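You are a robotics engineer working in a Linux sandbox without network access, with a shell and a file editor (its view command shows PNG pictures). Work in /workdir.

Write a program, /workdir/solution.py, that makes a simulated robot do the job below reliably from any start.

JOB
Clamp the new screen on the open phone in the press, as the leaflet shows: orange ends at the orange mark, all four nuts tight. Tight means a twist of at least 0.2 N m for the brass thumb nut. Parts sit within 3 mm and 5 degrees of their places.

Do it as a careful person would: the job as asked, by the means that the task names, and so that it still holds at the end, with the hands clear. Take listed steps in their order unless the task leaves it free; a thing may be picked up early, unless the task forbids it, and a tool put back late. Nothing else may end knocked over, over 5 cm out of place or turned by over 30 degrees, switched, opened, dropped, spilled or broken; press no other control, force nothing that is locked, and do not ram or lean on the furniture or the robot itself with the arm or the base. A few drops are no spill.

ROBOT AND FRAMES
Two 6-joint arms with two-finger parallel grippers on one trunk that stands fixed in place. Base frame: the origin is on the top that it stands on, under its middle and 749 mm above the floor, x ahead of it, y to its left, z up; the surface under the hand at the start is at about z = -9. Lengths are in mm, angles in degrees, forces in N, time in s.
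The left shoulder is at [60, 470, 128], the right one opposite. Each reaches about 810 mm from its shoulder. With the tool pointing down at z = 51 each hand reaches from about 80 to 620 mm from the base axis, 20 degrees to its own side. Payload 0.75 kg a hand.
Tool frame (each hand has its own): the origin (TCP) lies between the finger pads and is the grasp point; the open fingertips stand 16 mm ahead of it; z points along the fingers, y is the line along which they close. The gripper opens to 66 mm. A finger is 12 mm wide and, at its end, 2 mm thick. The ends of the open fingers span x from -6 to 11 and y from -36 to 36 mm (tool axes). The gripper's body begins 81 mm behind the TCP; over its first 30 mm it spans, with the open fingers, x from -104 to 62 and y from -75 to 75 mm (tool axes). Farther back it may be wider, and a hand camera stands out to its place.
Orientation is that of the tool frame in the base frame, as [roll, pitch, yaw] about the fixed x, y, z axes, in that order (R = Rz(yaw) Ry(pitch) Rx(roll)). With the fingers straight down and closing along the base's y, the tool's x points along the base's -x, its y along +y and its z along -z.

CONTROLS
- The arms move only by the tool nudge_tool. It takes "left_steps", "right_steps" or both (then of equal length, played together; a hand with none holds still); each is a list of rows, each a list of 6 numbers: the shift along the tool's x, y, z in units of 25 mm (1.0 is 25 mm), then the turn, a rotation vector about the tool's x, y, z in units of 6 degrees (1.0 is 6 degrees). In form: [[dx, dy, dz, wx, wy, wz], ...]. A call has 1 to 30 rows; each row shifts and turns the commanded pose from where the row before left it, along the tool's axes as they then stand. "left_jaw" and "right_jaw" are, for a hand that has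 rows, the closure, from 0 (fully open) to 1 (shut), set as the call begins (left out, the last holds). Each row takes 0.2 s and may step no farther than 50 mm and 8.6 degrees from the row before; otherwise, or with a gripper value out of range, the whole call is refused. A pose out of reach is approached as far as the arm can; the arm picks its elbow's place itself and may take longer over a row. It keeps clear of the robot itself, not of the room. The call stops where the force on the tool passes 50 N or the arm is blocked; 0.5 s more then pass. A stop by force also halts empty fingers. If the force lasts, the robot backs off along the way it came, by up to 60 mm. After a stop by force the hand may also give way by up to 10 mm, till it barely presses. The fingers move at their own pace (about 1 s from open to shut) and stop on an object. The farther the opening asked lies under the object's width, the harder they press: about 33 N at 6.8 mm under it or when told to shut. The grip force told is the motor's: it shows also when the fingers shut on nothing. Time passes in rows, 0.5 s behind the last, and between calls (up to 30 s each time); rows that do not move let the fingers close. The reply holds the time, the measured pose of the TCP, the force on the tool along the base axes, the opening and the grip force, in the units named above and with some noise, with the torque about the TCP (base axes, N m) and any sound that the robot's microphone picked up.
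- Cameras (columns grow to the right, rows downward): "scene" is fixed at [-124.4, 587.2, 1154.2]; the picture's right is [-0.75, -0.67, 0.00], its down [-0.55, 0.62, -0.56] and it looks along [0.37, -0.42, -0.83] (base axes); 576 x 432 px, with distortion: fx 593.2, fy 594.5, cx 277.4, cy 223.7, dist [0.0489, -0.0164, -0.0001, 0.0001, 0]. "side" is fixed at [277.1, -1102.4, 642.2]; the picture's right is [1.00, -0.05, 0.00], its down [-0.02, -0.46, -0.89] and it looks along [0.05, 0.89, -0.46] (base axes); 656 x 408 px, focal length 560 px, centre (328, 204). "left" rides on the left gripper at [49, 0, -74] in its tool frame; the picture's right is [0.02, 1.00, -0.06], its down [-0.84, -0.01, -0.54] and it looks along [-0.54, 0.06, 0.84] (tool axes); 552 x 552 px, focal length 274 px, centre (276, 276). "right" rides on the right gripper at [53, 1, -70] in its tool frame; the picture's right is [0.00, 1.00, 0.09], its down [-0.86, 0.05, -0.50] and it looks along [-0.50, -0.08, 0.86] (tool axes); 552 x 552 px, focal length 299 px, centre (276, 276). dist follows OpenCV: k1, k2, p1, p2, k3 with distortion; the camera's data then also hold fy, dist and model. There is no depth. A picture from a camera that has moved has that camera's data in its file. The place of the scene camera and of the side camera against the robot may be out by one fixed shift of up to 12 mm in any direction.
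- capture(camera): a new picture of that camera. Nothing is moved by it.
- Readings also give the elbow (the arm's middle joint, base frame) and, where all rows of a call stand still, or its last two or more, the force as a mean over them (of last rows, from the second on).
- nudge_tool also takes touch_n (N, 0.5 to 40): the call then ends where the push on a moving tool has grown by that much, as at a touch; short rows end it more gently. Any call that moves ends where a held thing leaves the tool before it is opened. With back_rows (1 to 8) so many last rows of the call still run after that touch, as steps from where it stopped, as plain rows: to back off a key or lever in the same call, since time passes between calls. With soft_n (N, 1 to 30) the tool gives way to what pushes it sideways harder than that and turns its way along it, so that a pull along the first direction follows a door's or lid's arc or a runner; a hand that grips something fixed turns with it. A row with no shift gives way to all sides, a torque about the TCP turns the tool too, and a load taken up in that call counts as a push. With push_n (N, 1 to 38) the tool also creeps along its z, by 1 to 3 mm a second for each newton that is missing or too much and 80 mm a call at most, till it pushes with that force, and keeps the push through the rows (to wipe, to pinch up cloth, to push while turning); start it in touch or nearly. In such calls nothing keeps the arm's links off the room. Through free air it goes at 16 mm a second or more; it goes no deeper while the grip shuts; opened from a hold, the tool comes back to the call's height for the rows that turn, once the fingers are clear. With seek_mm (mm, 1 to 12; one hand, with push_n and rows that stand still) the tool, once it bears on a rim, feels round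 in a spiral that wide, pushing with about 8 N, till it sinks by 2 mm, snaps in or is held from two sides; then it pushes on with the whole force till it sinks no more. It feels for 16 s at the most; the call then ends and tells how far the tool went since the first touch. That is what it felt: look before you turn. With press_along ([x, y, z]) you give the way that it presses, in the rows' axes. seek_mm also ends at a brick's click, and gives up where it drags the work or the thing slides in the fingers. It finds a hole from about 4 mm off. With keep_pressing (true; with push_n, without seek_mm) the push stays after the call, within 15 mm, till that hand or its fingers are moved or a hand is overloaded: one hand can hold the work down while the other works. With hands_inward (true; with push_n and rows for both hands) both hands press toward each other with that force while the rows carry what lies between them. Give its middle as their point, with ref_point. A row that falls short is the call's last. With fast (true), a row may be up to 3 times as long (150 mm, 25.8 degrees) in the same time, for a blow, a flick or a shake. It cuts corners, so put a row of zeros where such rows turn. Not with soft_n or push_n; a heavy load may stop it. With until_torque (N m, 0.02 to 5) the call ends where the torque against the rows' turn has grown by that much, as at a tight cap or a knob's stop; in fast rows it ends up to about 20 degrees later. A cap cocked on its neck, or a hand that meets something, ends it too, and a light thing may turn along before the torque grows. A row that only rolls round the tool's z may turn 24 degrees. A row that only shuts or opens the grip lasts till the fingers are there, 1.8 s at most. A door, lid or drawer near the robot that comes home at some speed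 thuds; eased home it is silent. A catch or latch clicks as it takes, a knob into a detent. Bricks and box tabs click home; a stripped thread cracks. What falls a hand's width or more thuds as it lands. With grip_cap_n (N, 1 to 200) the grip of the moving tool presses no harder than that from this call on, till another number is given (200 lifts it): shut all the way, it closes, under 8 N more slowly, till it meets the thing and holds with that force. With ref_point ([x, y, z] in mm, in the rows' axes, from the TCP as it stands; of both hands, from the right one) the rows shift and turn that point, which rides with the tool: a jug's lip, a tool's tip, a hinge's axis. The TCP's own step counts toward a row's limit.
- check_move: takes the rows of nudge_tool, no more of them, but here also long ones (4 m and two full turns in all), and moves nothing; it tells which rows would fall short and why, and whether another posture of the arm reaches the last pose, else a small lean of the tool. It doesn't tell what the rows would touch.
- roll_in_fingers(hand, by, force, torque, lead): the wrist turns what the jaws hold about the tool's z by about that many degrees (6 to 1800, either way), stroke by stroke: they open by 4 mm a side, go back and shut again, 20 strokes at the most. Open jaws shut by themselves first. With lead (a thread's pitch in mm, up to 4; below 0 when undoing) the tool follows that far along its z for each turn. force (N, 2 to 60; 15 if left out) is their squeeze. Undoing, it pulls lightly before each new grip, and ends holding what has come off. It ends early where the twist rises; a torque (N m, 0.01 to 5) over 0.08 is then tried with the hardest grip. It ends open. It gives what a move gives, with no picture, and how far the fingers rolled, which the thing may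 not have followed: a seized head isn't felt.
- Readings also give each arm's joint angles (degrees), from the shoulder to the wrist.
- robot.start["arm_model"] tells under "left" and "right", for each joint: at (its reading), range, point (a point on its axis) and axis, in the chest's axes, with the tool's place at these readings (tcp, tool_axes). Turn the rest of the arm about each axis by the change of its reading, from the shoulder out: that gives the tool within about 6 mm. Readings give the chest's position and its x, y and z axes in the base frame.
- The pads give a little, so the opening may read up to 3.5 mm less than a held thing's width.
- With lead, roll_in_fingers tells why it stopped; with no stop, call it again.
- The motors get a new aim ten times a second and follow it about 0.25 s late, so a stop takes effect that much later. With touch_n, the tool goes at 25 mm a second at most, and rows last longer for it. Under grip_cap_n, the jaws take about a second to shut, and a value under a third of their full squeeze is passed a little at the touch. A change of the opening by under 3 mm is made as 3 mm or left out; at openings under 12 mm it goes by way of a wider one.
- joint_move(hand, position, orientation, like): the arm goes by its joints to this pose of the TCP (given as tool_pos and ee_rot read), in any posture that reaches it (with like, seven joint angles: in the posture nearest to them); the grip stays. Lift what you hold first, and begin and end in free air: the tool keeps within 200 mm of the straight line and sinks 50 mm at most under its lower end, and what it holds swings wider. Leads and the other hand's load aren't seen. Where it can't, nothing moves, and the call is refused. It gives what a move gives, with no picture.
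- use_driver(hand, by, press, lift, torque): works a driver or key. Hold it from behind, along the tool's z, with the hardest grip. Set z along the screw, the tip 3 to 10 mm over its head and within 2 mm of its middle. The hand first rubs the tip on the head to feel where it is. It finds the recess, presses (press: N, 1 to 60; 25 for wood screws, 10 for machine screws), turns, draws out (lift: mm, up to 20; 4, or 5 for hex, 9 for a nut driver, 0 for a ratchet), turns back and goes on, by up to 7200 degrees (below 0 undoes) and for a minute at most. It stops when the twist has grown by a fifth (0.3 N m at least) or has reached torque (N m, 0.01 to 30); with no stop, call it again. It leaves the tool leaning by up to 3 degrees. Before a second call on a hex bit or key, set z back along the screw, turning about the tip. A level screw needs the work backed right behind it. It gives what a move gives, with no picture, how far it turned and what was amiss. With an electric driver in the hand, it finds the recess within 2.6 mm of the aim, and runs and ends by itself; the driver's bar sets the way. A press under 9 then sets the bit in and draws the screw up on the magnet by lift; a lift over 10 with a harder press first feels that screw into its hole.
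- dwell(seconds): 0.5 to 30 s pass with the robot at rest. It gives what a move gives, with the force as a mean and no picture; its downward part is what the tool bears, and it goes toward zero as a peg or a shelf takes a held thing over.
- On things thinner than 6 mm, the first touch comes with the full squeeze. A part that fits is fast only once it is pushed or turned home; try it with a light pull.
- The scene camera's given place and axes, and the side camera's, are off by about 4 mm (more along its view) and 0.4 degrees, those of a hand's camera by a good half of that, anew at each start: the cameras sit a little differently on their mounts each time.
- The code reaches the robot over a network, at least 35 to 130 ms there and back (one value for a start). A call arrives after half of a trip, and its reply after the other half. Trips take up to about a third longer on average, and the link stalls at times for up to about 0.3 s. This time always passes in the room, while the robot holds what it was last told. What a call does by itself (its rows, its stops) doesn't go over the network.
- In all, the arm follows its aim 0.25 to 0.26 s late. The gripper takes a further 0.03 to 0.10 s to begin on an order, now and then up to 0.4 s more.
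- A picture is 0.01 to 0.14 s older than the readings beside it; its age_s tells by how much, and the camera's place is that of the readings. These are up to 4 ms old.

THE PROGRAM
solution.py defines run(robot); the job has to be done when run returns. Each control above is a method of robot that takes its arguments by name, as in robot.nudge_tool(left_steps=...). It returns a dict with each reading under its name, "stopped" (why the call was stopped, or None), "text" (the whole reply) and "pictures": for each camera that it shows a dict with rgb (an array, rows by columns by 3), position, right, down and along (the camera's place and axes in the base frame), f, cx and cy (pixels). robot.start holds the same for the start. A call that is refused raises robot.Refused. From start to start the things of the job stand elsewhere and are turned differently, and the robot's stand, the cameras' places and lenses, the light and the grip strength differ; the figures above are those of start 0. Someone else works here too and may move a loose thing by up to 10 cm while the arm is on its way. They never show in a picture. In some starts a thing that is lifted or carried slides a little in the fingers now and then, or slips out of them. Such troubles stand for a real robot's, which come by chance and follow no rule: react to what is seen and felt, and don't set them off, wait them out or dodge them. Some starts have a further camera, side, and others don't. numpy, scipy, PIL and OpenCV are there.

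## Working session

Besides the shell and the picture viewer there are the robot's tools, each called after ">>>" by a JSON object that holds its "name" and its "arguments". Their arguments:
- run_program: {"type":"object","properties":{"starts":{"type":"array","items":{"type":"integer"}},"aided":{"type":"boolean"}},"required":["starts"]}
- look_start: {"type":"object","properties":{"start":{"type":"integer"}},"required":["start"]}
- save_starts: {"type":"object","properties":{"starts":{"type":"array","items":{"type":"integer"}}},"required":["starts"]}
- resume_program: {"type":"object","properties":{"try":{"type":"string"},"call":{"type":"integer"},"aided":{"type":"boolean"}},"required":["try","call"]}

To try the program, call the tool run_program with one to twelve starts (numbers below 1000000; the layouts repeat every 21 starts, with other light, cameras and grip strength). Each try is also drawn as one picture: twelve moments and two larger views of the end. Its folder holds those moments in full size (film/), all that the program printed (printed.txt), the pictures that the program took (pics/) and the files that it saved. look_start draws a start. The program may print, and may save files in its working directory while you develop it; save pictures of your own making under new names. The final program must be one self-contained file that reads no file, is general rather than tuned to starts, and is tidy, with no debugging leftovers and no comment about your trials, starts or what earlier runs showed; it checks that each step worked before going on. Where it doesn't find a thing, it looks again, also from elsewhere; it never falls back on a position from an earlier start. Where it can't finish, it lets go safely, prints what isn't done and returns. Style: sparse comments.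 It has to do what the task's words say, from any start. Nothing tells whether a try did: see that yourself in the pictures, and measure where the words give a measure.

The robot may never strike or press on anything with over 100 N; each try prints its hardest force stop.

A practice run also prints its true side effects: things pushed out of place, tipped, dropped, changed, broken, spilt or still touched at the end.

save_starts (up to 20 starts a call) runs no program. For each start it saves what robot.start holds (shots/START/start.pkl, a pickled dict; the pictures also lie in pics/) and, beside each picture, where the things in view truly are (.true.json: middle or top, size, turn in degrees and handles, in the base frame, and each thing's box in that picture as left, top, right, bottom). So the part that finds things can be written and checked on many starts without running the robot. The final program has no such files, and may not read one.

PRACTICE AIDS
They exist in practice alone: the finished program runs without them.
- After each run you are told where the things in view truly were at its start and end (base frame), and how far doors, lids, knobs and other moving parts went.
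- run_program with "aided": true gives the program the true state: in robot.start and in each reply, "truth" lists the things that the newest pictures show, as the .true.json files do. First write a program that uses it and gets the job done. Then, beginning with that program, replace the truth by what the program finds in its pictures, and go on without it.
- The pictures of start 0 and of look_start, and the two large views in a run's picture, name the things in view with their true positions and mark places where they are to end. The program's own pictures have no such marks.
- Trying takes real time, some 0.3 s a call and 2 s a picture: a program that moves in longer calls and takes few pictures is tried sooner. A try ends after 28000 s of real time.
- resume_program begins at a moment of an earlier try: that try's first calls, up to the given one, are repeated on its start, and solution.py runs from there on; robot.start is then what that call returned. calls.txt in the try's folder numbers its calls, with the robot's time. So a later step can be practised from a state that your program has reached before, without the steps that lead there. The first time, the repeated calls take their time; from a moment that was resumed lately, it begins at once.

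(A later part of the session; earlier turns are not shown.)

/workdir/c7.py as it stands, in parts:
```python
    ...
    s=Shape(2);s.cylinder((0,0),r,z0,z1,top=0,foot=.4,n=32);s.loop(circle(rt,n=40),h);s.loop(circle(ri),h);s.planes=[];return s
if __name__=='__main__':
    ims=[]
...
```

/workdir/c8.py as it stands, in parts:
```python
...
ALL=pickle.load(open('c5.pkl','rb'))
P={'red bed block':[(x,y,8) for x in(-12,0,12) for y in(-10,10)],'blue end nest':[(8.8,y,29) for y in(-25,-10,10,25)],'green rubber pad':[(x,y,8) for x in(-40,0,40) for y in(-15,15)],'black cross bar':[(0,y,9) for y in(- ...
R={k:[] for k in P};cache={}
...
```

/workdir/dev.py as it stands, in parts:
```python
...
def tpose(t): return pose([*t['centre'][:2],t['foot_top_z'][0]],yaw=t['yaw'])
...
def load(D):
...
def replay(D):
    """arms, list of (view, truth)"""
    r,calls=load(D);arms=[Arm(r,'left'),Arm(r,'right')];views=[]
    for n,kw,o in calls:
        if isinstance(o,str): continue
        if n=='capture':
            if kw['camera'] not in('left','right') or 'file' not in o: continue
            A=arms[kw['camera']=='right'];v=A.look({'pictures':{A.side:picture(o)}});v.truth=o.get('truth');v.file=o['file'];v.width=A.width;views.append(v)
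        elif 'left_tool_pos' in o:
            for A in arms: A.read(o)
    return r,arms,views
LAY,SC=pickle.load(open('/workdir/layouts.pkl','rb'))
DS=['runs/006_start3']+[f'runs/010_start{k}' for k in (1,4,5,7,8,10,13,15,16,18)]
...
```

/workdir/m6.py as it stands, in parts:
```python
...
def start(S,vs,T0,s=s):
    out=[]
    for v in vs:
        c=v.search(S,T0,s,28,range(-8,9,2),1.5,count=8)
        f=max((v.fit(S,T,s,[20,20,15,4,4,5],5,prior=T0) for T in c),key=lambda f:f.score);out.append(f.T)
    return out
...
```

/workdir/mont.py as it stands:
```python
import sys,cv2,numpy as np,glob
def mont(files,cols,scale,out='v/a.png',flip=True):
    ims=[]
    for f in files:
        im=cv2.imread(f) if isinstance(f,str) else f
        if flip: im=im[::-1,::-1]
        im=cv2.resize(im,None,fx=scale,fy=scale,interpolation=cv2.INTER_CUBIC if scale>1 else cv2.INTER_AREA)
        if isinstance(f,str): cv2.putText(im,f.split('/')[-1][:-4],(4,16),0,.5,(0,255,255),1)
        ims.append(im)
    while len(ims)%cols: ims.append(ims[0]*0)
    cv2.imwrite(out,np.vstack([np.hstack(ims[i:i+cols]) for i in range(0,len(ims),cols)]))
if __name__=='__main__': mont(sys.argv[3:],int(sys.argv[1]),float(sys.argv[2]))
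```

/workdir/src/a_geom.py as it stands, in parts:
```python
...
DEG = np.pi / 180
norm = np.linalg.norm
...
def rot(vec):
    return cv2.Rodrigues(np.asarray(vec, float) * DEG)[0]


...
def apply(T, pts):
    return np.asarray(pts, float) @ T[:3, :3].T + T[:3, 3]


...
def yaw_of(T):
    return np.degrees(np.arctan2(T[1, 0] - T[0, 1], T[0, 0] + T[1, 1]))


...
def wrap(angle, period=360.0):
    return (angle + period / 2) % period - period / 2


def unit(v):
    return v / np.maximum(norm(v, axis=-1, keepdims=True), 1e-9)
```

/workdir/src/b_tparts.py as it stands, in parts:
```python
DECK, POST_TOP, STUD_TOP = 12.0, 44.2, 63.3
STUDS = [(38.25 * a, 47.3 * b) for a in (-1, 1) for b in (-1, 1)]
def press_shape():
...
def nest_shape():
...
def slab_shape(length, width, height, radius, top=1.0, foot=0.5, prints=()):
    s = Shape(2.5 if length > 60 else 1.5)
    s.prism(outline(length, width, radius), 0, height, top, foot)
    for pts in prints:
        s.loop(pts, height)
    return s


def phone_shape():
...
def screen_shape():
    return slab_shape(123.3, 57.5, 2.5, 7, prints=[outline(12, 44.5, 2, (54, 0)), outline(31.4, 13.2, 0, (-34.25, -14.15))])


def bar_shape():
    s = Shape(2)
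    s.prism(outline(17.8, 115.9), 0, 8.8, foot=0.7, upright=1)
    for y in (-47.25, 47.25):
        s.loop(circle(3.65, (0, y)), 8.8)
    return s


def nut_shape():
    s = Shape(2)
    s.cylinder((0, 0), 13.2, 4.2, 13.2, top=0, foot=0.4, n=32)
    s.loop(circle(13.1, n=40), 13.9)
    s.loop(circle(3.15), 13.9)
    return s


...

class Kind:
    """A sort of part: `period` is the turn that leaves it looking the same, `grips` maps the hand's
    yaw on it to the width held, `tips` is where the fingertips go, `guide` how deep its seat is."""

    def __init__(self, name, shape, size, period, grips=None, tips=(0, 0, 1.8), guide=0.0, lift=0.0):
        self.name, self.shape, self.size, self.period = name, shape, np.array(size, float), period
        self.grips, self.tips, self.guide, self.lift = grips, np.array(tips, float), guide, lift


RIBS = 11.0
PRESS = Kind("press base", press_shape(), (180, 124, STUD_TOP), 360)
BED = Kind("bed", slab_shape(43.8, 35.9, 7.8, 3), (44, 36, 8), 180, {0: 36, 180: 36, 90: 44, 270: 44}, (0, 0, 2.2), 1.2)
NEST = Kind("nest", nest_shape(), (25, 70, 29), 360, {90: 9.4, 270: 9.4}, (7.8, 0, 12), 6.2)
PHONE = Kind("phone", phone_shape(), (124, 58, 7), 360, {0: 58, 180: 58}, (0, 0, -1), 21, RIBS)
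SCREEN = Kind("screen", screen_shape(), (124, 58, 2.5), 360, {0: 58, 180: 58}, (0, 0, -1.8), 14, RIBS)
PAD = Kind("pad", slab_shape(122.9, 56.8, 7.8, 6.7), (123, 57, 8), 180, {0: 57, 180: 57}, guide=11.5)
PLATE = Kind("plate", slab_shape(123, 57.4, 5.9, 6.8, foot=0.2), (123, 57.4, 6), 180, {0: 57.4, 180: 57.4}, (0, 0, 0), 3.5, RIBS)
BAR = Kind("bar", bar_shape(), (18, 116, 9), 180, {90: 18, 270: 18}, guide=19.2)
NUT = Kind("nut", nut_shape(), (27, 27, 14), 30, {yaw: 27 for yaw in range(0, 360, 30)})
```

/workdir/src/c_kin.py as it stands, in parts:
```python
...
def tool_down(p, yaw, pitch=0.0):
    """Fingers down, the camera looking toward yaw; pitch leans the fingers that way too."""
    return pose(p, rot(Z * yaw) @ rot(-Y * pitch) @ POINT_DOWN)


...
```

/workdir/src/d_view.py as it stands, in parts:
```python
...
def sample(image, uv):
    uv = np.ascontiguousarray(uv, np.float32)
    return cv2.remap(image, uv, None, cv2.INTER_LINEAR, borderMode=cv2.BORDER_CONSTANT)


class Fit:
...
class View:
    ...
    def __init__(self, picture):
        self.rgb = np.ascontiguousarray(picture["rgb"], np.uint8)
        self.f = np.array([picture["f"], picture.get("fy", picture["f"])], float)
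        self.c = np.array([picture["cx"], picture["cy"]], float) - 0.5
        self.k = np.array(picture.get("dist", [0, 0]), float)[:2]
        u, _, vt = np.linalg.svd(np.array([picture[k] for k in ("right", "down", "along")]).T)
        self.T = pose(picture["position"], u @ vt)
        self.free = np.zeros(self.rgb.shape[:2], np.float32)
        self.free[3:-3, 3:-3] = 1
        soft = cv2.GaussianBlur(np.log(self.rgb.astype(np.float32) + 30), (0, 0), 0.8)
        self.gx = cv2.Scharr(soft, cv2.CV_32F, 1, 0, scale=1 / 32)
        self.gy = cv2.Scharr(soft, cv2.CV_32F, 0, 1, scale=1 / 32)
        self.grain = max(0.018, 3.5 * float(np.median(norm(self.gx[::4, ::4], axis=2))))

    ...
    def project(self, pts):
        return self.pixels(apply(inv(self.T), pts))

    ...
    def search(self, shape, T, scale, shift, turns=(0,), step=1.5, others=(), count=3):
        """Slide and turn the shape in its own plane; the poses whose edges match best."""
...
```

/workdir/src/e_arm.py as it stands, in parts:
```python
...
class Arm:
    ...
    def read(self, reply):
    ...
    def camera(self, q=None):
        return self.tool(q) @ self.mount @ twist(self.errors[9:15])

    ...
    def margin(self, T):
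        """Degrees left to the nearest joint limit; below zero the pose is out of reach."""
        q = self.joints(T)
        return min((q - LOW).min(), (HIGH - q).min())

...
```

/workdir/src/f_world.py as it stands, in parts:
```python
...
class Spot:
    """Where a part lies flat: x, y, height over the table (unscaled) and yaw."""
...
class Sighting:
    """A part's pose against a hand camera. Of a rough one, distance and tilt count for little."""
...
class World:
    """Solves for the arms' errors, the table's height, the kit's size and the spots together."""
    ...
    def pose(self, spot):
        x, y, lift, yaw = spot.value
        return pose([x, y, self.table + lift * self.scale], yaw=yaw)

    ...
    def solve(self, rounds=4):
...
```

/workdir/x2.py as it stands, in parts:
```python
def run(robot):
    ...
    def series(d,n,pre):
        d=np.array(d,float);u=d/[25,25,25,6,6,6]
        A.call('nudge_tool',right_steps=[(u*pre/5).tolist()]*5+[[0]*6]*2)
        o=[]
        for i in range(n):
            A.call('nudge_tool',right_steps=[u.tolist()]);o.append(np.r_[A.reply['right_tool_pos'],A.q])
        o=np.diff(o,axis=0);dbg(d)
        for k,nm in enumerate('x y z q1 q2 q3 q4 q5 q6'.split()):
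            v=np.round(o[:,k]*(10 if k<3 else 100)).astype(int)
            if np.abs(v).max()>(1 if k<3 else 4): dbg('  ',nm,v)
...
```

View /workdir/v/a.png

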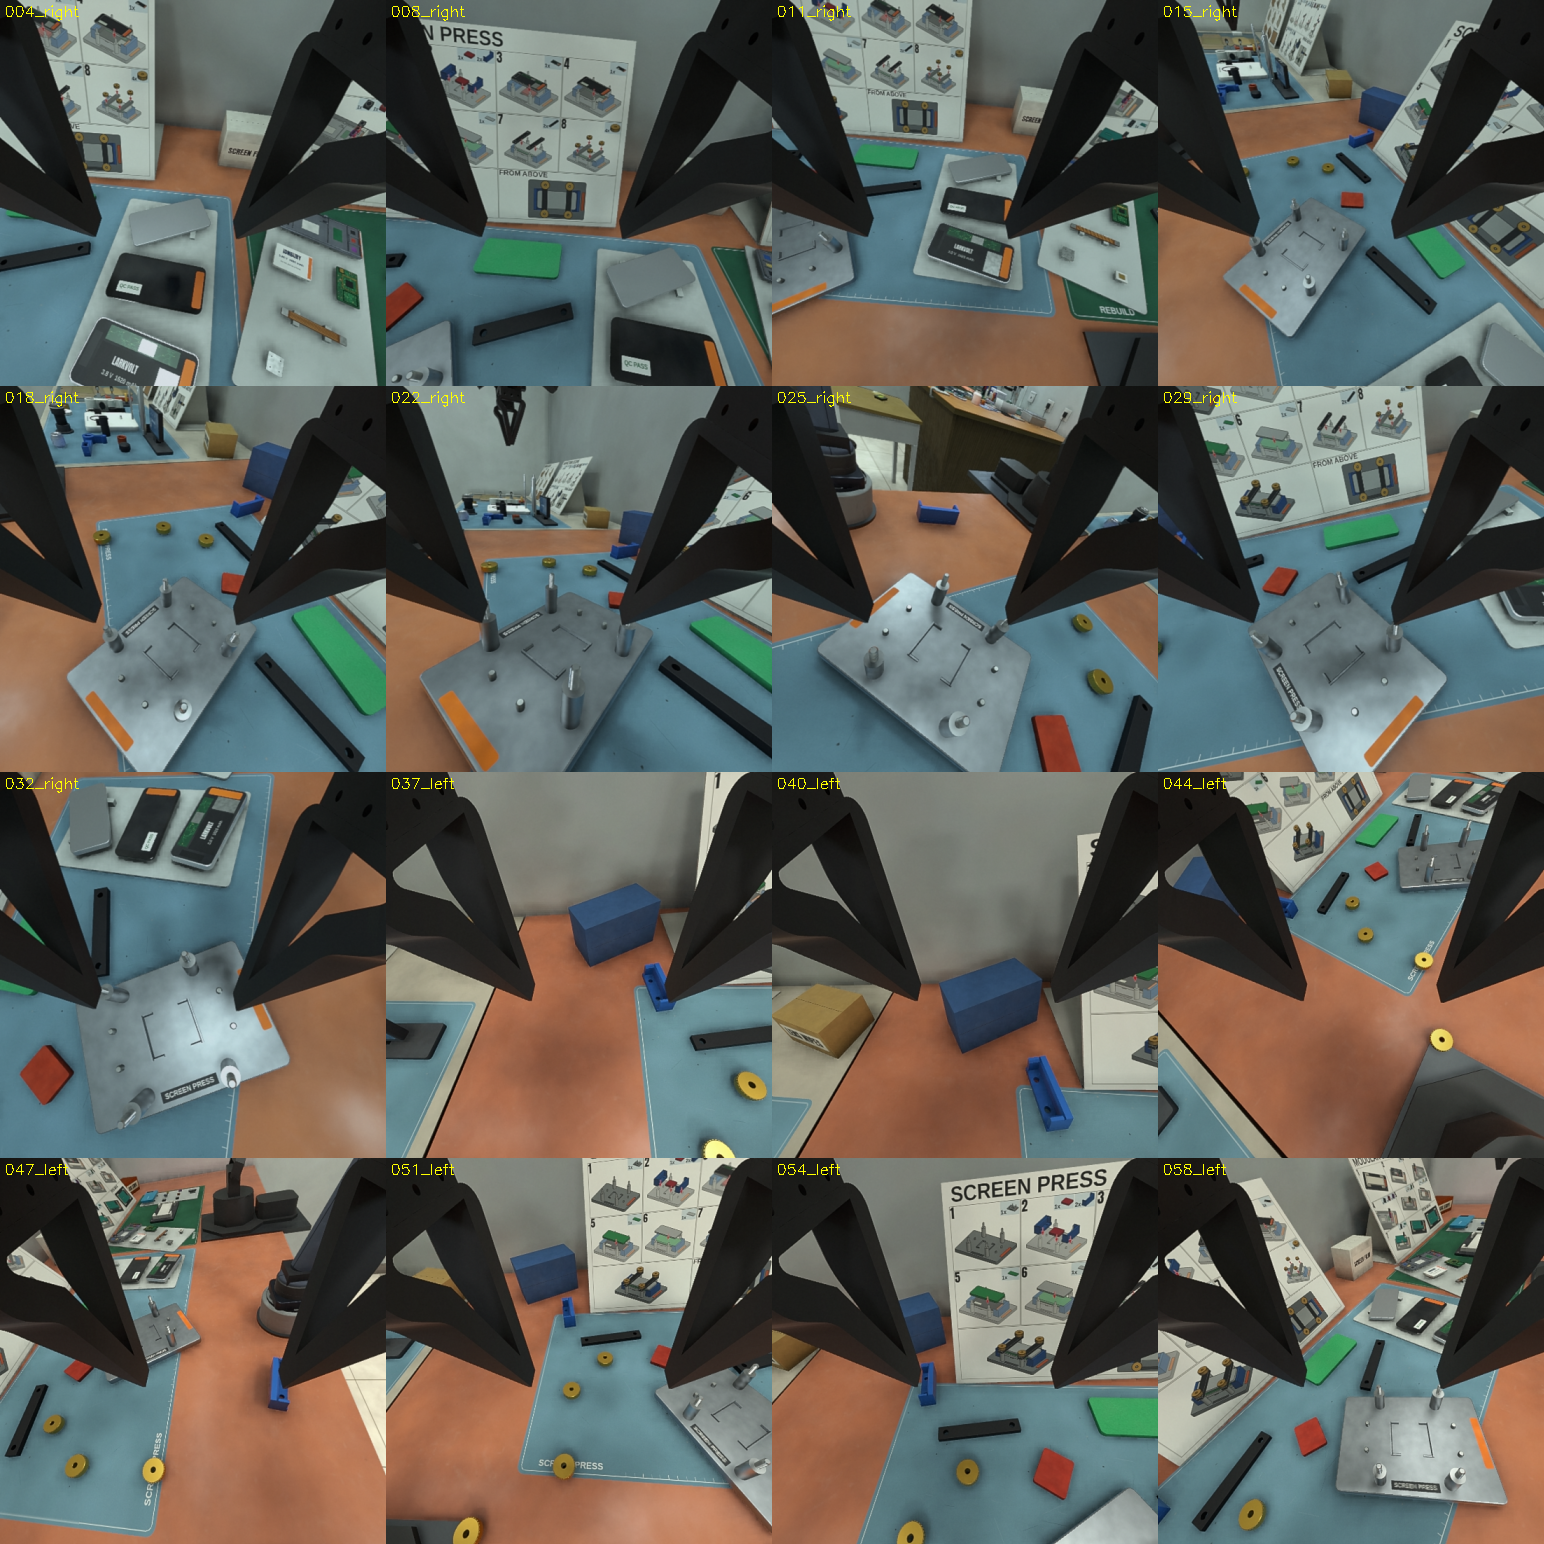

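View /workdir/start0/pics/000_scene.png

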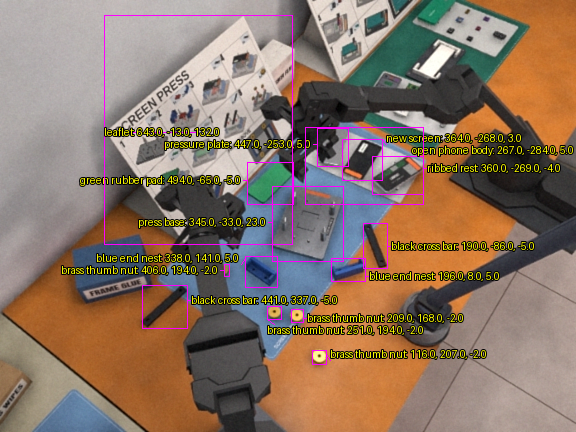

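```bash
cd /workdir && python3 - <<'E'
import re
s=open('src/b_tparts.py').read()
i=s.index('class Kind:')
s=s[:i]+'''class Kind:
    """A sort of part.

    period: the turn that leaves it looking the same; face: the height of its plainest outline;
    paint: patches on that face (colour, length, width, x, y); grips: hand's yaw -> width held;
    tips: where the fingertips go; guide: how deep its seat is; lift: how high it is laid out.
    """

    def __init__(self, name, shape, size, period, paint, grips=None, tips=(0, 0, 1.8), guide=0.0, lift=0.0, face=None):
        self.name, self.shape, self.size, self.period = name, shape, np.array(size, float), period
        self.paint, self.face = paint, face or size[2]
        self.grips, self.tips, self.guide, self.lift = grips, np.array(tips, float), guide, lift


RIBS = 11.0
PRESS = Kind("press base", press_shape(), (180, 124, STUD_TOP), 360,
             [("grey", 150, 110, 0, 0), ("orange", 4, 50, 83.75, 0)], face=DECK)
BED = Kind("bed", slab_shape(43.8, 35.9, 7.8, 3), (44, 36, 8), 180, [("red", 36, 28, 0, 0)],
           {0: 36, 180: 36, 90: 44, 270: 44}, (0, 0, 2.2), 1.2)
NEST = Kind("nest", nest_shape(), (25, 70, 29), 360, [("blue", 14, 60, 3, 0)],
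            {90: 9.4, 270: 9.4}, (7.8, 0, 12), 6.2, face=12)
PHONE = Kind("phone", phone_shape(), (124, 58, 7), 360,
             [("black", 70, 30, -16, -8), ("orange", 7, 36, 51.8, 0), ("green", 30, 8, -25, 18)],
             {0: 58, 180: 58}, (0, 0, -1), 21, RIBS)
SCREEN = Kind("screen", screen_shape(), (124, 58, 2.5), 360,
              [("black", 56, 48, 14, 0), ("orange", 7, 36, 54, 0), ("black", 30, 8, -25, 18)],
              {0: 58, 180: 58}, (0, 0, -1.8), 14, RIBS)
PAD = Kind("pad", slab_shape(122.9, 56.8, 7.8, 6.7), (123, 57, 8), 180, [("green", 110, 48, 0, 0)],
           {0: 57, 180: 57}, guide=11.5)
PLATE = Kind("plate", slab_shape(123, 57.4, 5.9, 6.8, foot=0.2), (123, 57.4, 6), 180, [("grey", 110, 48, 0, 0)],
             {0: 57.4, 180: 57.4}, (0, 0, 0), 3.5, RIBS)
BAR = Kind("bar", bar_shape(), (18, 116, 9), 180, [("black", 11, 108, 0, 0)], {90: 18, 270: 18}, guide=19.2)
NUT = Kind("nut", nut_shape(), (27, 27, 14), 30, [("brass", 17, 17, 0, 0)], {yaw: 27 for yaw in range(0, 360, 30)})

SEATS = {
    BED: [pose([0, 0, DECK])],
    NEST: [pose([59.9, 0, DECK]), pose([-59.9, 0, DECK], yaw=180)],
    PHONE: [pose([0, 0, 20])],
    SCREEN: [pose([0, 0, 27])],
    PAD: [pose([0, 0, 29.5])],
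    PLATE: [pose([0, 0, 37.5])],
    BAR: [pose([x, 0, POST_TOP]) for x in (-38.25, 38.25)],
    NUT: [pose([x, y, STUD_TOP]) for x, y in STUDS],
}


'''
open('src/b_tparts.py','w').write(s)
E
cat > src/g_find.py <<'E'
# ---------------------------------------------------------------- finding parts

BENCH = np.array([[-40, -400], [720, 560.0]])
COLOURS = {  # hue, its spread, range of saturation, range of value
    "red": (3, 16, 0.5, 1, 0.25, 1), "orange": (22, 20, 0.4, 1, 0.35, 1), "brass": (48, 26, 0.3, 1, 0.2, 1),
    "green": (150, 32, 0.27, 1, 0.15, 1), "blue": (217, 14, 0.48, 1, 0.15, 1),
    "grey": (0, 180, 0, 0.27, 0.33, 1), "black": (0, 180, 0, 0.4, 0, 0.48)}


def coloured(view, colour, pts):
    """Where points have that colour, and where they are in view at all."""
    uv = view.project(pts)
    seen = sample(view.free, uv) > 0.9
    h, s, v = cv2.split(cv2.cvtColor((sample(view.smooth, uv) + 4) / 259, cv2.COLOR_RGB2HSV))
    hue, spread, s0, s1, v0, v1 = COLOURS[colour]
    match = (np.abs(wrap(h - hue)) <= spread) & (s >= s0) & (s <= s1) & (v >= v0) & (v <= v1)
    return (match | (colour == "brass") & (v > 0.9) & (s < 0.4)) & seen, seen


def paint_share(view, kind, T, scale):
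    """How well the worst of the part's patches shows its colour."""
    shares = []
    for colour, length, width, x, y in kind.paint:
        grid = np.stack(np.meshgrid(*[np.linspace(-0.5, 0.5, 9)] * 2, [0]), -1)[:, :, 0]
        match, seen = coloured(view, colour, apply(T, (grid * [length, width, 0] + [x, y, kind.face]) * scale))
        shares.append(match.sum() / max(seen.sum(), 25))
    return min(shares)


def propose(view, kind, z, scale, count):
    """Likely poses of a part standing at height z, from its outline and colour as seen from above."""
    cell = 4.0 if kind is PRESS else 2.5
    eye = view.T[:3, 3]
    low, high = np.maximum(BENCH[0], eye[:2] - 480), np.minimum(BENCH[1], eye[:2] + 480)
    xs, ys = (np.arange(a, b, cell * scale) for a, b in zip(low, high))
    grid = np.stack(np.meshgrid(xs, ys, [z + kind.face * scale]), -1)[:, :, 0]
    paint, seen = coloured(view, kind.paint[0][0], grid)
    seen &= (norm(grid - eye, axis=2) < 540) & ((grid - eye) @ view.T[:3, 2] > 20)
    paint = (paint & seen).astype(np.float32)
    if paint.sum() < 10:
        return []
    image = cv2.GaussianBlur(np.log(sample(view.smooth, view.project(grid)) + 30), (0, 0), 0.7)
    g = cv2.Scharr(image, -1, 1, 0, scale=1 / 32) + 1j * cv2.Scharr(image, -1, 0, 1, scale=1 / 32)
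    field = (g * g).sum(2) / ((np.abs(g) ** 2).sum(2) + 0.05 ** 2) * cv2.erode(seen.astype(np.uint8), None)
    field = np.dstack([field.real, field.imag]).astype(np.float32)
    half = int(norm(kind.size[:2]) / 2 / cell) + 4
    patch = np.stack(np.meshgrid(*[np.arange(-half, half + 1) * cell] * 2), -1)
    radius = kind.size[0] / 2 if kind is NUT else 4.0
    yaws = [0] if kind is NUT else np.linspace(0, 180, half, endpoint=False)
    scores = []
    for yaw in yaws:
        local = patch @ rot(Z * yaw)[:2, :2]
        q = np.abs(local) - kind.size[:2] / 2 + radius
        out = np.maximum(q, 0) + 1e-3 * (q == q.max(2, keepdims=True))
        depth = (norm(out, axis=2) + np.minimum(q.max(2), 0) - radius) / cell
        normal = (unit(out * np.sign(local)) @ [1, 1j]) * np.exp(1j * yaw * DEG)
        rim, inside, ring = (a / a.sum() for a in (np.exp(-depth ** 2), depth < -0.5, np.abs(depth - 3) < 1))
        edge = rim * normal ** 2
        edges = cv2.filter2D(field[..., 0], -1, edge.real) + cv2.filter2D(field[..., 1], -1, edge.imag)
        filled = cv2.filter2D(paint, -1, inside)
        scores.append(filled * (edges + 0.5 * (filled - cv2.filter2D(paint, -1, ring))))
    best, turn = np.max(scores, 0), np.argmax(scores, 0)
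    rows, cols = np.nonzero((best > 0.15) & (best == cv2.dilate(best, np.ones((11, 11), np.uint8))))
    order = np.argsort(-best[rows, cols])[:count]
    return [pose([xs[c], ys[r], z], yaw=yaws[turn[r, c]]) for r, c in zip(rows[order], cols[order])]


def examine(view, kind, T, scale, shift=6.0, turn=6, others=(), loose=1.0):
    """The best fit of a part lying near pose T; its score is zero unless the colours agree."""
    turns = [0] if kind is NUT else range(-turn, turn + 1, 3)
    sigma = [5, 5, 2 * loose, loose, loose, 0.1 if kind is NUT else 4]
    starts = view.search(kind.shape, T, scale, shift, turns, max(1.5, shift / 15), others, 2 + int(shift / 8))
    fits = [view.fit(kind.shape, start, scale, sigma, 4, others) for start in starts]
    return max(fits, key=lambda fit: fit.score, default=Fit(T))


def scan(view, kind, z, scale, loose=1.0):
    """All parts of a kind that a picture shows."""
    found = []
    for T in propose(view, kind, z, scale, len(SEATS.get(kind, [])) + 2):
        ways = [T, T @ pose(yaw=180)] if kind.period == 360 else [T]
        wide = kind is NEST or kind is PRESS
        fits = [examine(view, kind, way, scale, 9 if wide else 3, 15 if kind is NEST else 3, loose=loose) for way in ways]
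        for fit in fits:
            fit.paint = paint_share(view, kind, fit.T, scale)
        found.append(max(fits, key=lambda fit: fit.score * (fit.paint > 0.5)))
    return found


E
python3 - <<'E'
s=open('/workdir/src/d_view.py').read()
s=s.replace("""        soft = cv2.GaussianBlur(np.log""","""        self.smooth = cv2.GaussianBlur(self.rgb.astype(np.float32), (0, 0), 0.8)
        soft = cv2.GaussianBlur(np.log""")
open('/workdir/src/d_view.py','w').write(s)
E
cat > d1.py <<'E'
from dev import *
from multiprocessing import Pool
TN={'press base':PRESS,'blue end nest':NEST,'red bed block':BED,'open phone body':PHONE,'new screen':SCREEN,'green rubber pad':PAD,'pressure plate':PLATE,'black cross bar':BAR,'brass thumb nut':NUT}
def one(D):
    cv2.setNumThreads(1)
    k=int(D.split('start')[1])%21;r,arms,views=replay(D);W=World(arms);rows=[]
    def note(i,v,kind,fs):
        for f in fs:
            c=[t for t in LAY[k] if TN.get(t['name']) is kind];j=np.argmin([norm(f.T[:2,3]-t['centre'][:2]) for t in c]);t=c[j]
            rows.append(dict(D=D,i=i,file=v.file,kind=kind.name,j=j,err=norm(f.T[:2,3]-t['centre'][:2]),yaw=wrap(yaw_of(f.T)-t['yaw'],kind.period),score=f.score,count=f.count,paint=f.paint,dist=norm(f.T[:3,3]-v.T[:3,3]),p=f.T[:3,3]))
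    t0=time.time()
    for i in [3,13,14,15,12]: note(i,views[i],PRESS,scan(views[i],PRESS,-5,1,5))
    t1=time.time()
    b=[t for t in LAY[k] if t['name']=='press base'][0];spot=Spot(*b['centre'][:2],0,b['yaw']);S=PRESS.shape
    for v in views[4:9]+views[-5:]:
        v.T=v.arm.camera(v.q);f=examine(v,PRESS,W.pose(spot),W.scale,30,9,loose=4);f=v.fit(S,f.T,W.scale,[5,5,8,4,4,4],2)
        if f.score>.45: W.sightings.append(Sighting(spot,v,f));W.solve()
        else: print('calib miss',v.file,f.score)
    t2=time.time()
    for i,v in enumerate(views):
        v.T=v.arm.camera(v.q)
        for kind in SEATS: note(i,v,kind,scan(v,kind,W.table+kind.lift*W.scale,W.scale))
    print(D,t1-t0,t2-t1,time.time()-t2,flush=True)
    return rows
if __name__=='__main__':
    rows=sum(Pool(2).map(one,DS),[]);pickle.dump(rows,open('d1.pkl','wb'))
E
export OMP_NUM_THREADS=1 OPENBLAS_NUM_THREADS=1; time python3 d1.py
```

```text
runs/010_start4 2.667145252227783 2.8053910732269287 102.43289875984192
runs/006_start3 2.4766950607299805 2.8077774047851562 113.7257182598114
runs/010_start5 3.0179145336151123 2.717719078063965 76.89684987068176
runs/010_start1 2.9013776779174805 2.874629020690918 109.8379955291748
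runs/010_start7 2.6644272804260254 2.5982553958892822 93.76888585090637
runs/010_start10 2.5800282955169678 2.776841402053833 73.98125290870667
runs/010_start13 2.7881245613098145 2.8891689777374268 76.90354776382446
runs/010_start8 2.9244487285614014 2.888716220855713 105.54399347305298
runs/010_start15 2.741431474685669 2.8210699558258057 76.93684840202332
runs/010_start18 2.4970219135284424 2.708225727081299 80.7855544090271
runs/010_start16 2.4308531284332275 2.751460075378418 73.44366598129272
real	9m22.859s
user	17m12.532s
sys	0m6.990s
```

```bash
cd /workdir && cat > d2.py <<'E'
import pickle,numpy as np,collections
np.set_printoptions(precision=2,suppress=True,linewidth=170)
R=pickle.load(open('d1.pkl','rb'))
N={'nest':2,'bar':2,'nut':4}
for kind in dict.fromkeys(r['kind'] for r in R):
    rs=[r for r in R if r['kind']==kind];tol=45 if kind=='press base' else 14
    for r in rs: r['ok']=r['err']<tol and (kind=='nut' or abs(r['yaw'])<12)
    g=[r for r in rs if r['ok']];b=[r for r in rs if not r['ok'] and r['paint']>.6]
    P=lambda a,k,q=(0,5,25,50,95):np.percentile([r[k] for r in a],q)
    print(kind,len(g),'score',P(g,'score'),'paint',P(g,'paint'),'count',P(g,'count'),'err',P(g,'err',(50,95)))
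    c=collections.Counter((r['D'],r['j']) for r in g if r['score']>.45 and r['paint']>.6)
    print('   seen',len(c),'of',11*N.get(kind,1),sorted(c.values())[:12])
    for r in sorted(b,key=lambda r:-r['score'])[:7]: print('     bad',r['file'][5:],r['i'],*[f"{k}={r[k]:.2f}" for k in('score','paint','count','err','yaw','dist')],r['p'][:2].round())
E
python3 d2.py
```

```text
press base 31 score [0.52 0.59 0.63 0.68 0.75] paint [0.   0.44 0.92 0.95 1.  ] count [200.36 264.31 309.72 340.8  406.79] err [ 9.91 23.4 ]
   seen 11 of 11 [1, 1, 2, 2, 2, 3, 3, 3, 4, 4, 4]
     bad 010_start8/pics/047_left.png 12 score=0.30 paint=0.63 count=399.40 err=255.54 yaw=-14.76 dist=570.61 [ 249. -163.]
     bad 010_start16/pics/015_right.png 3 score=0.21 paint=0.65 count=360.30 err=240.28 yaw=-171.05 dist=501.30 [549. 148.]
     bad 010_start1/pics/058_left.png 15 score=0.20 paint=0.90 count=414.67 err=235.21 yaw=-173.37 dist=418.96 [ 429. -115.]
bed 79 score [0.37 0.63 0.72 0.81 0.9 ] paint [0.86 1.   1.   1.   1.  ] count [ 55.  67. 102. 117. 127.] err [4.25 6.45]
   seen 11 of 11 [3, 4, 5, 5, 5, 6, 7, 8, 11, 11, 13]
     bad 010_start4/pics/047_left.png 12 score=0.82 paint=0.76 count=49.00 err=4.27 yaw=89.79 dist=402.42 [347. 130.]
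     bad 010_start7/pics/022_right.png 5 score=0.77 paint=0.93 count=49.50 err=6.65 yaw=87.55 dist=292.46 [393.  93.]
     bad 010_start10/pics/022_right.png 5 score=0.70 paint=1.00 count=61.50 err=14.22 yaw=-2.23 dist=508.71 [427. 329.]
     bad 010_start18/pics/015_right.png 3 score=0.67 paint=0.81 count=81.50 err=12.00 yaw=-89.67 dist=347.47 [191.  78.]
     bad 010_start7/pics/018_right.png 4 score=0.63 paint=0.91 count=77.00 err=0.65 yaw=87.02 dist=311.64 [398.  98.]
     bad 010_start1/pics/058_left.png 15 score=0.63 paint=0.87 count=72.50 err=1.54 yaw=-89.54 dist=320.83 [121.  87.]
     bad 010_start7/pics/008_right.png 1 score=0.62 paint=0.93 count=81.50 err=7.65 yaw=89.18 dist=365.71 [404.  96.]
phone 44 score [0.54 0.67 0.76 0.81 0.88] paint [0.   0.   0.89 0.93 0.95] count [175.   202.53 263.65 266.   268.  ] err [5.77 8.45]
   seen 11 of 11 [1, 1, 2, 2, 2, 3, 4, 5, 5, 5, 7]
screen 81 score [0.43 0.53 0.72 0.8  0.9 ] paint [0.   0.   0.97 1.   1.  ] count [123.5 156.  202.  229.  251. ] err [ 6.7  11.54]
   seen 11 of 11 [4, 4, 4, 6, 6, 6, 7, 7, 8, 8, 8]
     bad 010_start5/pics/011_right.png 2 score=0.65 paint=0.67 count=242.50 err=85.50 yaw=179.90 dist=341.75 [ 315. -239.]
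     bad 010_start7/pics/064_left.png 17 score=0.63 paint=0.76 count=191.50 err=84.10 yaw=-9.16 dist=413.51 [ 266. -229.]
     bad 006_start3/pics/011_right.png 2 score=0.63 paint=0.67 count=242.00 err=93.84 yaw=-168.12 dist=316.13 [ 271. -236.]
     bad 010_start1/pics/011_right.png 2 score=0.63 paint=0.67 count=241.00 err=86.34 yaw=162.31 dist=303.86 [ 257. -185.]
     bad 010_start18/pics/065_left.png 17 score=0.63 paint=0.63 count=251.00 err=113.64 yaw=178.97 dist=408.01 [ 477. -264.]
     bad 010_start16/pics/065_left.png 17 score=0.62 paint=0.74 count=251.00 err=91.11 yaw=-169.23 dist=453.81 [ 494. -278.]
     bad 010_start4/pics/004_right.png 0 score=0.61 paint=0.68 count=241.50 err=100.04 yaw=-147.54 dist=336.27 [ 448. -220.]
pad 136 score [0.43 0.69 0.8  0.84 0.92] paint [0.87 0.95 1.   1.   1.  ] count [ 61.    78.75 100.5  124.   166.5 ] err [4.37 8.82]
   seen 11 of 11 [6, 9, 9, 9, 12, 14, 14, 15, 15, 16, 16]
     bad 010_start4/pics/064_left.png 17 score=0.92 paint=1.00 count=66.50 err=18.08 yaw=1.55 dist=354.05 [489.  24.]
     bad 010_start15/pics/022_right.png 5 score=0.73 paint=1.00 count=81.50 err=31.49 yaw=0.67 dist=235.51 [477.  40.]
     bad 010_start7/pics/008_right.png 1 score=0.70 paint=0.66 count=124.00 err=356.94 yaw=88.82 dist=427.26 [ 436. -395.]
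     bad 010_start16/pics/075_left.png 20 score=0.69 paint=1.00 count=64.00 err=50.27 yaw=89.20 dist=248.66 [518.  10.]
     bad 010_start16/pics/004_right.png 0 score=0.68 paint=0.76 count=100.00 err=365.81 yaw=-88.45 dist=386.17 [ 479. -392.]
     bad 010_start7/pics/022_right.png 5 score=0.67 paint=0.79 count=99.00 err=26.09 yaw=-1.59 dist=302.22 [473. -14.]
     bad 010_start16/pics/011_right.png 2 score=0.67 paint=0.61 count=97.00 err=370.16 yaw=89.84 dist=493.45 [ 476. -396.]
plate 41 score [0.48 0.52 0.62 0.69 0.81] paint [0.98 1.   1.   1.   1.  ] count [105.4 128.2 138.2 143.6 147.2] err [ 7.49 12.9 ]
   seen 11 of 11 [1, 2, 2, 2, 3, 3, 4, 6, 6, 6, 6]
     bad 006_start3/pics/077_left.png 12 score=0.80 paint=0.89 count=74.20 err=237.19 yaw=3.62 dist=443.48 [307.  12.]
     bad 010_start10/pics/011_right.png 2 score=0.78 paint=1.00 count=143.60 err=15.99 yaw=-0.91 dist=392.96 [ 422. -229.]
     bad 010_start10/pics/068_left.png 18 score=0.76 paint=1.00 count=133.20 err=15.53 yaw=-1.30 dist=317.44 [ 421. -219.]
     bad 010_start10/pics/008_right.png 1 score=0.73 paint=0.91 count=129.40 err=166.52 yaw=18.37 dist=411.22 [ 414. -387.]
     bad 010_start8/pics/015_right.png 3 score=0.72 paint=1.00 count=122.00 err=18.40 yaw=-0.48 dist=344.05 [ 428. -164.]
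     bad 010_start7/pics/071_left.png 19 score=0.70 paint=0.97 count=95.20 err=34.93 yaw=-28.71 dist=404.01 [ 409. -232.]
     bad 010_start18/pics/011_right.png 2 score=0.70 paint=1.00 count=139.40 err=133.79 yaw=3.99 dist=384.89 [ 414. -242.]
bar 133 score [0.3  0.59 0.71 0.77 0.89] paint [0.53 0.91 1.   1.   1.  ] count [102.   126.22 155.3  191.2  224.9 ] err [4.44 8.12]
   seen 22 of 22 [1, 2, 3, 3, 3, 3, 3, 3, 4, 4, 4, 5]
     bad 006_start3/pics/088_left.png 15 score=0.66 paint=0.75 count=106.50 err=226.63 yaw=17.44 dist=483.72 [ 287. -243.]
     bad 010_start1/pics/051_left.png 13 score=0.62 paint=1.00 count=147.50 err=22.39 yaw=-0.70 dist=376.97 [277. 419.]
     bad 010_start10/pics/044_left.png 11 score=0.62 paint=0.95 count=179.30 err=15.72 yaw=-0.79 dist=514.04 [228.  12.]
     bad 010_start10/pics/072_left.png 19 score=0.59 paint=0.89 count=151.60 err=335.99 yaw=86.83 dist=460.69 [ 255. -337.]
     bad 010_start16/pics/029_right.png 7 score=0.59 paint=0.75 count=181.40 err=437.88 yaw=-47.62 dist=397.95 [ 516. -271.]
     bad 010_start10/pics/065_left.png 17 score=0.58 paint=0.88 count=153.30 err=203.39 yaw=-18.45 dist=341.25 [ 207. -202.]
     bad 010_start13/pics/029_right.png 7 score=0.58 paint=0.90 count=180.30 err=299.41 yaw=-75.84 dist=540.82 [651. -74.]
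nut 257 score [0.21 0.52 0.68 0.77 0.9 ] paint [0.33 0.94 0.98 0.99 1.  ] count [22.2  47.16 62.69 65.9  68.  ] err [3.95 9.21]
   seen 44 of 44 [2, 2, 2, 3, 3, 3, 3, 3, 3, 3, 4, 4]
     bad 010_start1/pics/018_right.png 4 score=0.53 paint=0.94 count=32.60 err=325.17 yaw=7.00 dist=339.72 [516.   4.]
     bad 010_start13/pics/004_right.png 0 score=0.50 paint=0.96 count=24.80 err=387.95 yaw=-3.00 dist=421.19 [ 544. -100.]
     bad 010_start8/pics/061_left.png 16 score=0.48 paint=1.00 count=37.00 err=397.39 yaw=12.00 dist=424.34 [597. 172.]
     bad 010_start8/pics/065_left.png 17 score=0.46 paint=0.93 count=37.20 err=455.10 yaw=12.00 dist=469.16 [653. 156.]
     bad 010_start13/pics/022_right.png 5 score=0.44 paint=1.00 count=68.00 err=15.68 yaw=4.00 dist=410.62 [315. 326.]
     bad 010_start18/pics/022_right.png 5 score=0.44 paint=1.00 count=49.60 err=49.37 yaw=-5.00 dist=487.02 [375. 309.]
     bad 010_start4/pics/022_right.png 5 score=0.43 paint=1.00 count=67.60 err=14.33 yaw=-10.00 dist=459.26 [355. 289.]
nest 193 score [0.42 0.49 0.58 0.69 0.85] paint [0.12 0.85 0.98 1.   1.  ] count [ 55.5   88.66 142.3  163.8  202.2 ] err [4.15 8.68]
   seen 22 of 22 [2, 2, 3, 4, 4, 7, 7, 7, 7, 8, 8, 9]
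     bad 010_start8/pics/022_right.png 5 score=0.66 paint=1.00 count=146.10 err=15.42 yaw=2.56 dist=473.45 [448. 360.]
     bad 010_start5/pics/047_left.png 12 score=0.57 paint=0.72 count=45.30 err=30.29 yaw=92.82 dist=373.77 [305. 160.]
     bad 010_start18/pics/022_right.png 5 score=0.57 paint=0.88 count=122.40 err=22.36 yaw=-0.16 dist=463.84 [432. 272.]
     bad 010_start5/pics/022_right.png 5 score=0.56 paint=1.00 count=95.50 err=12.57 yaw=177.15 dist=426.61 [424. 205.]
     bad 010_start13/pics/029_right.png 7 score=0.51 paint=1.00 count=76.70 err=4.57 yaw=-179.69 dist=422.33 [517. 185.]
     bad 010_start7/pics/018_right.png 4 score=0.46 paint=0.98 count=130.90 err=21.44 yaw=2.95 dist=498.40 [550. 280.]
     bad 010_start5/pics/022_right.png 5 score=0.45 paint=1.00 count=125.10 err=24.21 yaw=176.09 dist=463.50 [443. 236.]
```

```bash
cd /workdir && cat > s1.py <<'E'
from dev import *
r,arms,views=replay(DS[1]);L,R=arms
SURVEY={'right':[(200,-200,240,0,0),(330,-250,240,0,0),(410,-160,230,0,15),(270,-60,220,60,5)],
'left':[(420,330,230,0,20),(350,400,240,0,0),(260,380,240,-45,-10),(110,260,240,-90,-10),(150,180,240,-70,5),(240,220,240,0,0),(380,150,230,0,10),(280,100,220,-60,5)]}
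g=np.stack(np.meshgrid(np.arange(0,681,30),np.arange(480,-361,-30),[0]),-1)[:,:,0].astype(float)
cov=np.zeros(g.shape[:2],int)
for A in arms:
    v=[v for v in views if v.arm is A][0]
    for x,y,z,yaw,p in SURVEY[A.side]:
        T=tool_down([x,y,z],yaw,p);print(A.side,round(A.margin(T)),end=' ');v.T=T@A.mount
        ok=norm(g-v.T[:3,3],axis=2)<470
        for d in([25,25,0],[-25,25,0],[25,-25,0],[-25,-25,0]): ok&=sample(v.free,v.project(g+d))>.9
        cov+=ok
print();print('     ',' '.join(f'{int(x/10):2}' for x in g[0,:,0]))
for row,y in zip(cov,g[:,0,1]): print(f'{y:5.0f}',' '.join(f'{c:2}' for c in row))
for k in range(21):
    st=pickle.load(open(f'shots/{k}/start.pkl','rb'));b=[t for t in LAY[k] if t['name']=='press base'][0]
    print(k,st['left_tool_pos'],st['right_tool_pos'],b['centre'][:2],round(min(norm(apply(tpose(b),np.array([*p,0])*SC[k])[:2]) for p in STUDS)))
E
python3 s1.py
```

```text
left 54 left 32 left 22 left 22 left 37 left 32 left 36 left 37 right 32 right 31 right 40 right 34 
       0  3  6  9 12 15 18 21 24 27 30 33 36 39 42 45 48 51 54 57 60 63 66
  480  0  0  0  0  0  0  1  1  1  2  2  2  2  1  1  2  2  2  2  2  1  1  0
  450  0  0  0  0  0  1  1  1  1  3  3  2  2  1  2  2  2  2  2  2  2  2  1
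  420  0  0  0  0  1  1  1  1  2  4  3  2  1  1  2  2  2  3  2  2  2  2  1
  390  1  1  1  1  2  2  3  3  3  4  3  2  2  1  2  2  3  2  2  2  2  2  1
  360  1  1  1  2  2  3  3  3  3  4  4  2  2  2  3  4  4  3  2  2  2  2  1
  330  1  1  2  2  2  3  3  3  3  4  4  2  2  3  5  5  5  4  3  3  2  2  1
  300  1  2  2  2  2  3  3  3  2  4  4  4  4  4  4  4  4  3  2  1  2  2  1
  270  1  2  2  2  2  3  2  3  3  3  5  5  4  4  4  4  4  3  3  1  2  2  2
  240  1  0  2  2  2  4  3  3  2  2  6  7  6  5  3  4  4  4  3  2  1  1  1
  210  0  0  2  3  3  3  3  3  2  2  4  6  7  6  5  5  4  4  3  2  1  1  1
  180  0  1  2  3  3  2  3  3  2  2  5  7  7  7  7  6  5  3  3  2  1  1  1
  150  1  1  2  3  2  2  3  3  2  3  3  4  6  6  6  6  5  5  3  2  2  1  1
  120  1  1  2  3  2  2  3  4  3  3  4  2  4  4  5  5  4  4  3  2  2  1  1
   90  1  2  2  3  3  2  4  4  4  3  2  2  3  3  3  2  3  3  4  2  2  1  1
   60  1  2  1  2  2  4  4  4  4  5  4  2  3  3  3  2  3  1  2  1  1  1  1
   30  2  1  1  2  3  4  5  6  6  5  4  3  3  3  3  3  2  1  1  1  0  0  0
    0  1  1  1  2  3  4  6  6  6  5  4  3  4  4  3  3  2  1  0  0  0  0  0
  -30  1  1  1  2  2  5  5  5  5  3  4  5  5  4  3  3  3  2  0  0  0  0  0
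  -60  0  0  0  1  1  3  2  3  3  3  5  5  4  3  3  3  3  3  1  0  0  0  0
  -90  0  0  0  1  1  2  2  2  3  3  2  3  3  2  4  4  4  3  2  1  1  1  1
 -120  0  0  0  1  0  2  2  1  1  1  2  3  3  3  4  4  5  4  1  1  1  1  1
 -150  0  0  0  1  0  1  1  1  1  2  2  4  4  3  4  4  3  4  4  3  3  2  1
 -180  0  0  0  0  0  1  1  1  1  2  2  3  3  4  5  4  4  4  2  2  2  2  1
 -210  0  0  0  0  1  1  1  1  1  2  2  3  3  2  4  4  3  3  2  2  2  2  1
 -240  0  0  0  0  1  1  1  1  1  2  2  2  2  3  3  3  3  3  2  2  2  2  1
 -270  0  0  0  0  1  1  1  1  1  2  2  2  2  3  3  3  3  2  2  2  2  2  1
 -300  0  0  0  0  1  1  1  1  1  2  2  2  2  3  3  3  3  2  1  1  1  1  0
 -330  0  0  0  0  1  1  1  1  1  1  1  1  1  3  3  3  3  2  1  1  1  1  0
 -360  0  0  0  0  1  1  1  1  1  1  1  1  1  1  1  2  2  2  1  1  1  0  0
0 [340.2, 243.3, 204.2] [349.0, -33.2, 200.7] [345.0, -33.0] 287
1 [292.5, 424.6, 324.8] [394.4, -468.8, 201.9] [293.0, 77.0] 252
2 [358.2, 216.0, 211.7] [346.7, -52.4, 209.9] [293.0, -19.0] 244
3 [331.7, 443.4, 298.4] [286.8, -5.2, 205.1] [343.0, 36.0] 299
4 [296.0, 296.1, 277.5] [346.3, -52.7, 208.3] [244.0, 12.0] 196
5 [333.0, 453.9, 247.7] [394.4, -470.4, 201.9] [235.0, 20.0] 195
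6 [328.6, 259.5, 240.1] [279.3, -65.3, 247.7] [290.0, -45.0] 241
7 [344.3, 284.8, 248.7] [280.0, -61.7, 247.2] [272.0, 36.0] 224
8 [365.1, 435.3, 322.0] [394.4, -468.9, 202.0] [280.0, 91.0] 244
9 [306.8, 284.7, 272.6] [286.4, -19.7, 209.9] [320.0, 12.0] 274
10 [408.7, 304.8, 213.9] [348.5, -37.4, 212.4] [369.0, -19.0] 320
11 [317.8, 348.0, 331.8] [286.3, -3.4, 210.8] [304.0, -51.0] 259
12 [318.8, 272.0, 286.4] [286.2, -5.2, 205.9] [178.0, -32.0] 118
13 [294.9, 297.2, 334.1] [285.8, -4.2, 208.8] [256.0, 83.0] 212
14 [372.6, 363.7, 300.0] [286.2, -5.1, 205.2] [334.0, 92.0] 285
15 [380.4, 411.9, 251.4] [394.4, -468.9, 201.4] [356.0, 127.0] 315
16 [292.4, 300.7, 339.6] [287.0, -6.3, 208.3] [369.0, -11.0] 317
17 [347.9, 358.4, 229.4] [286.6, 3.3, 202.7] [243.0, -20.0] 207
18 [325.1, 138.7, 244.8] [267.8, -102.6, 212.0] [377.0, -42.0] 324
19 [316.2, 319.5, 262.3] [285.4, -12.9, 206.0] [263.0, 58.0] 210
20 [271.4, 228.4, 311.7] [286.3, -12.5, 201.6] [333.0, -24.0] 284
```

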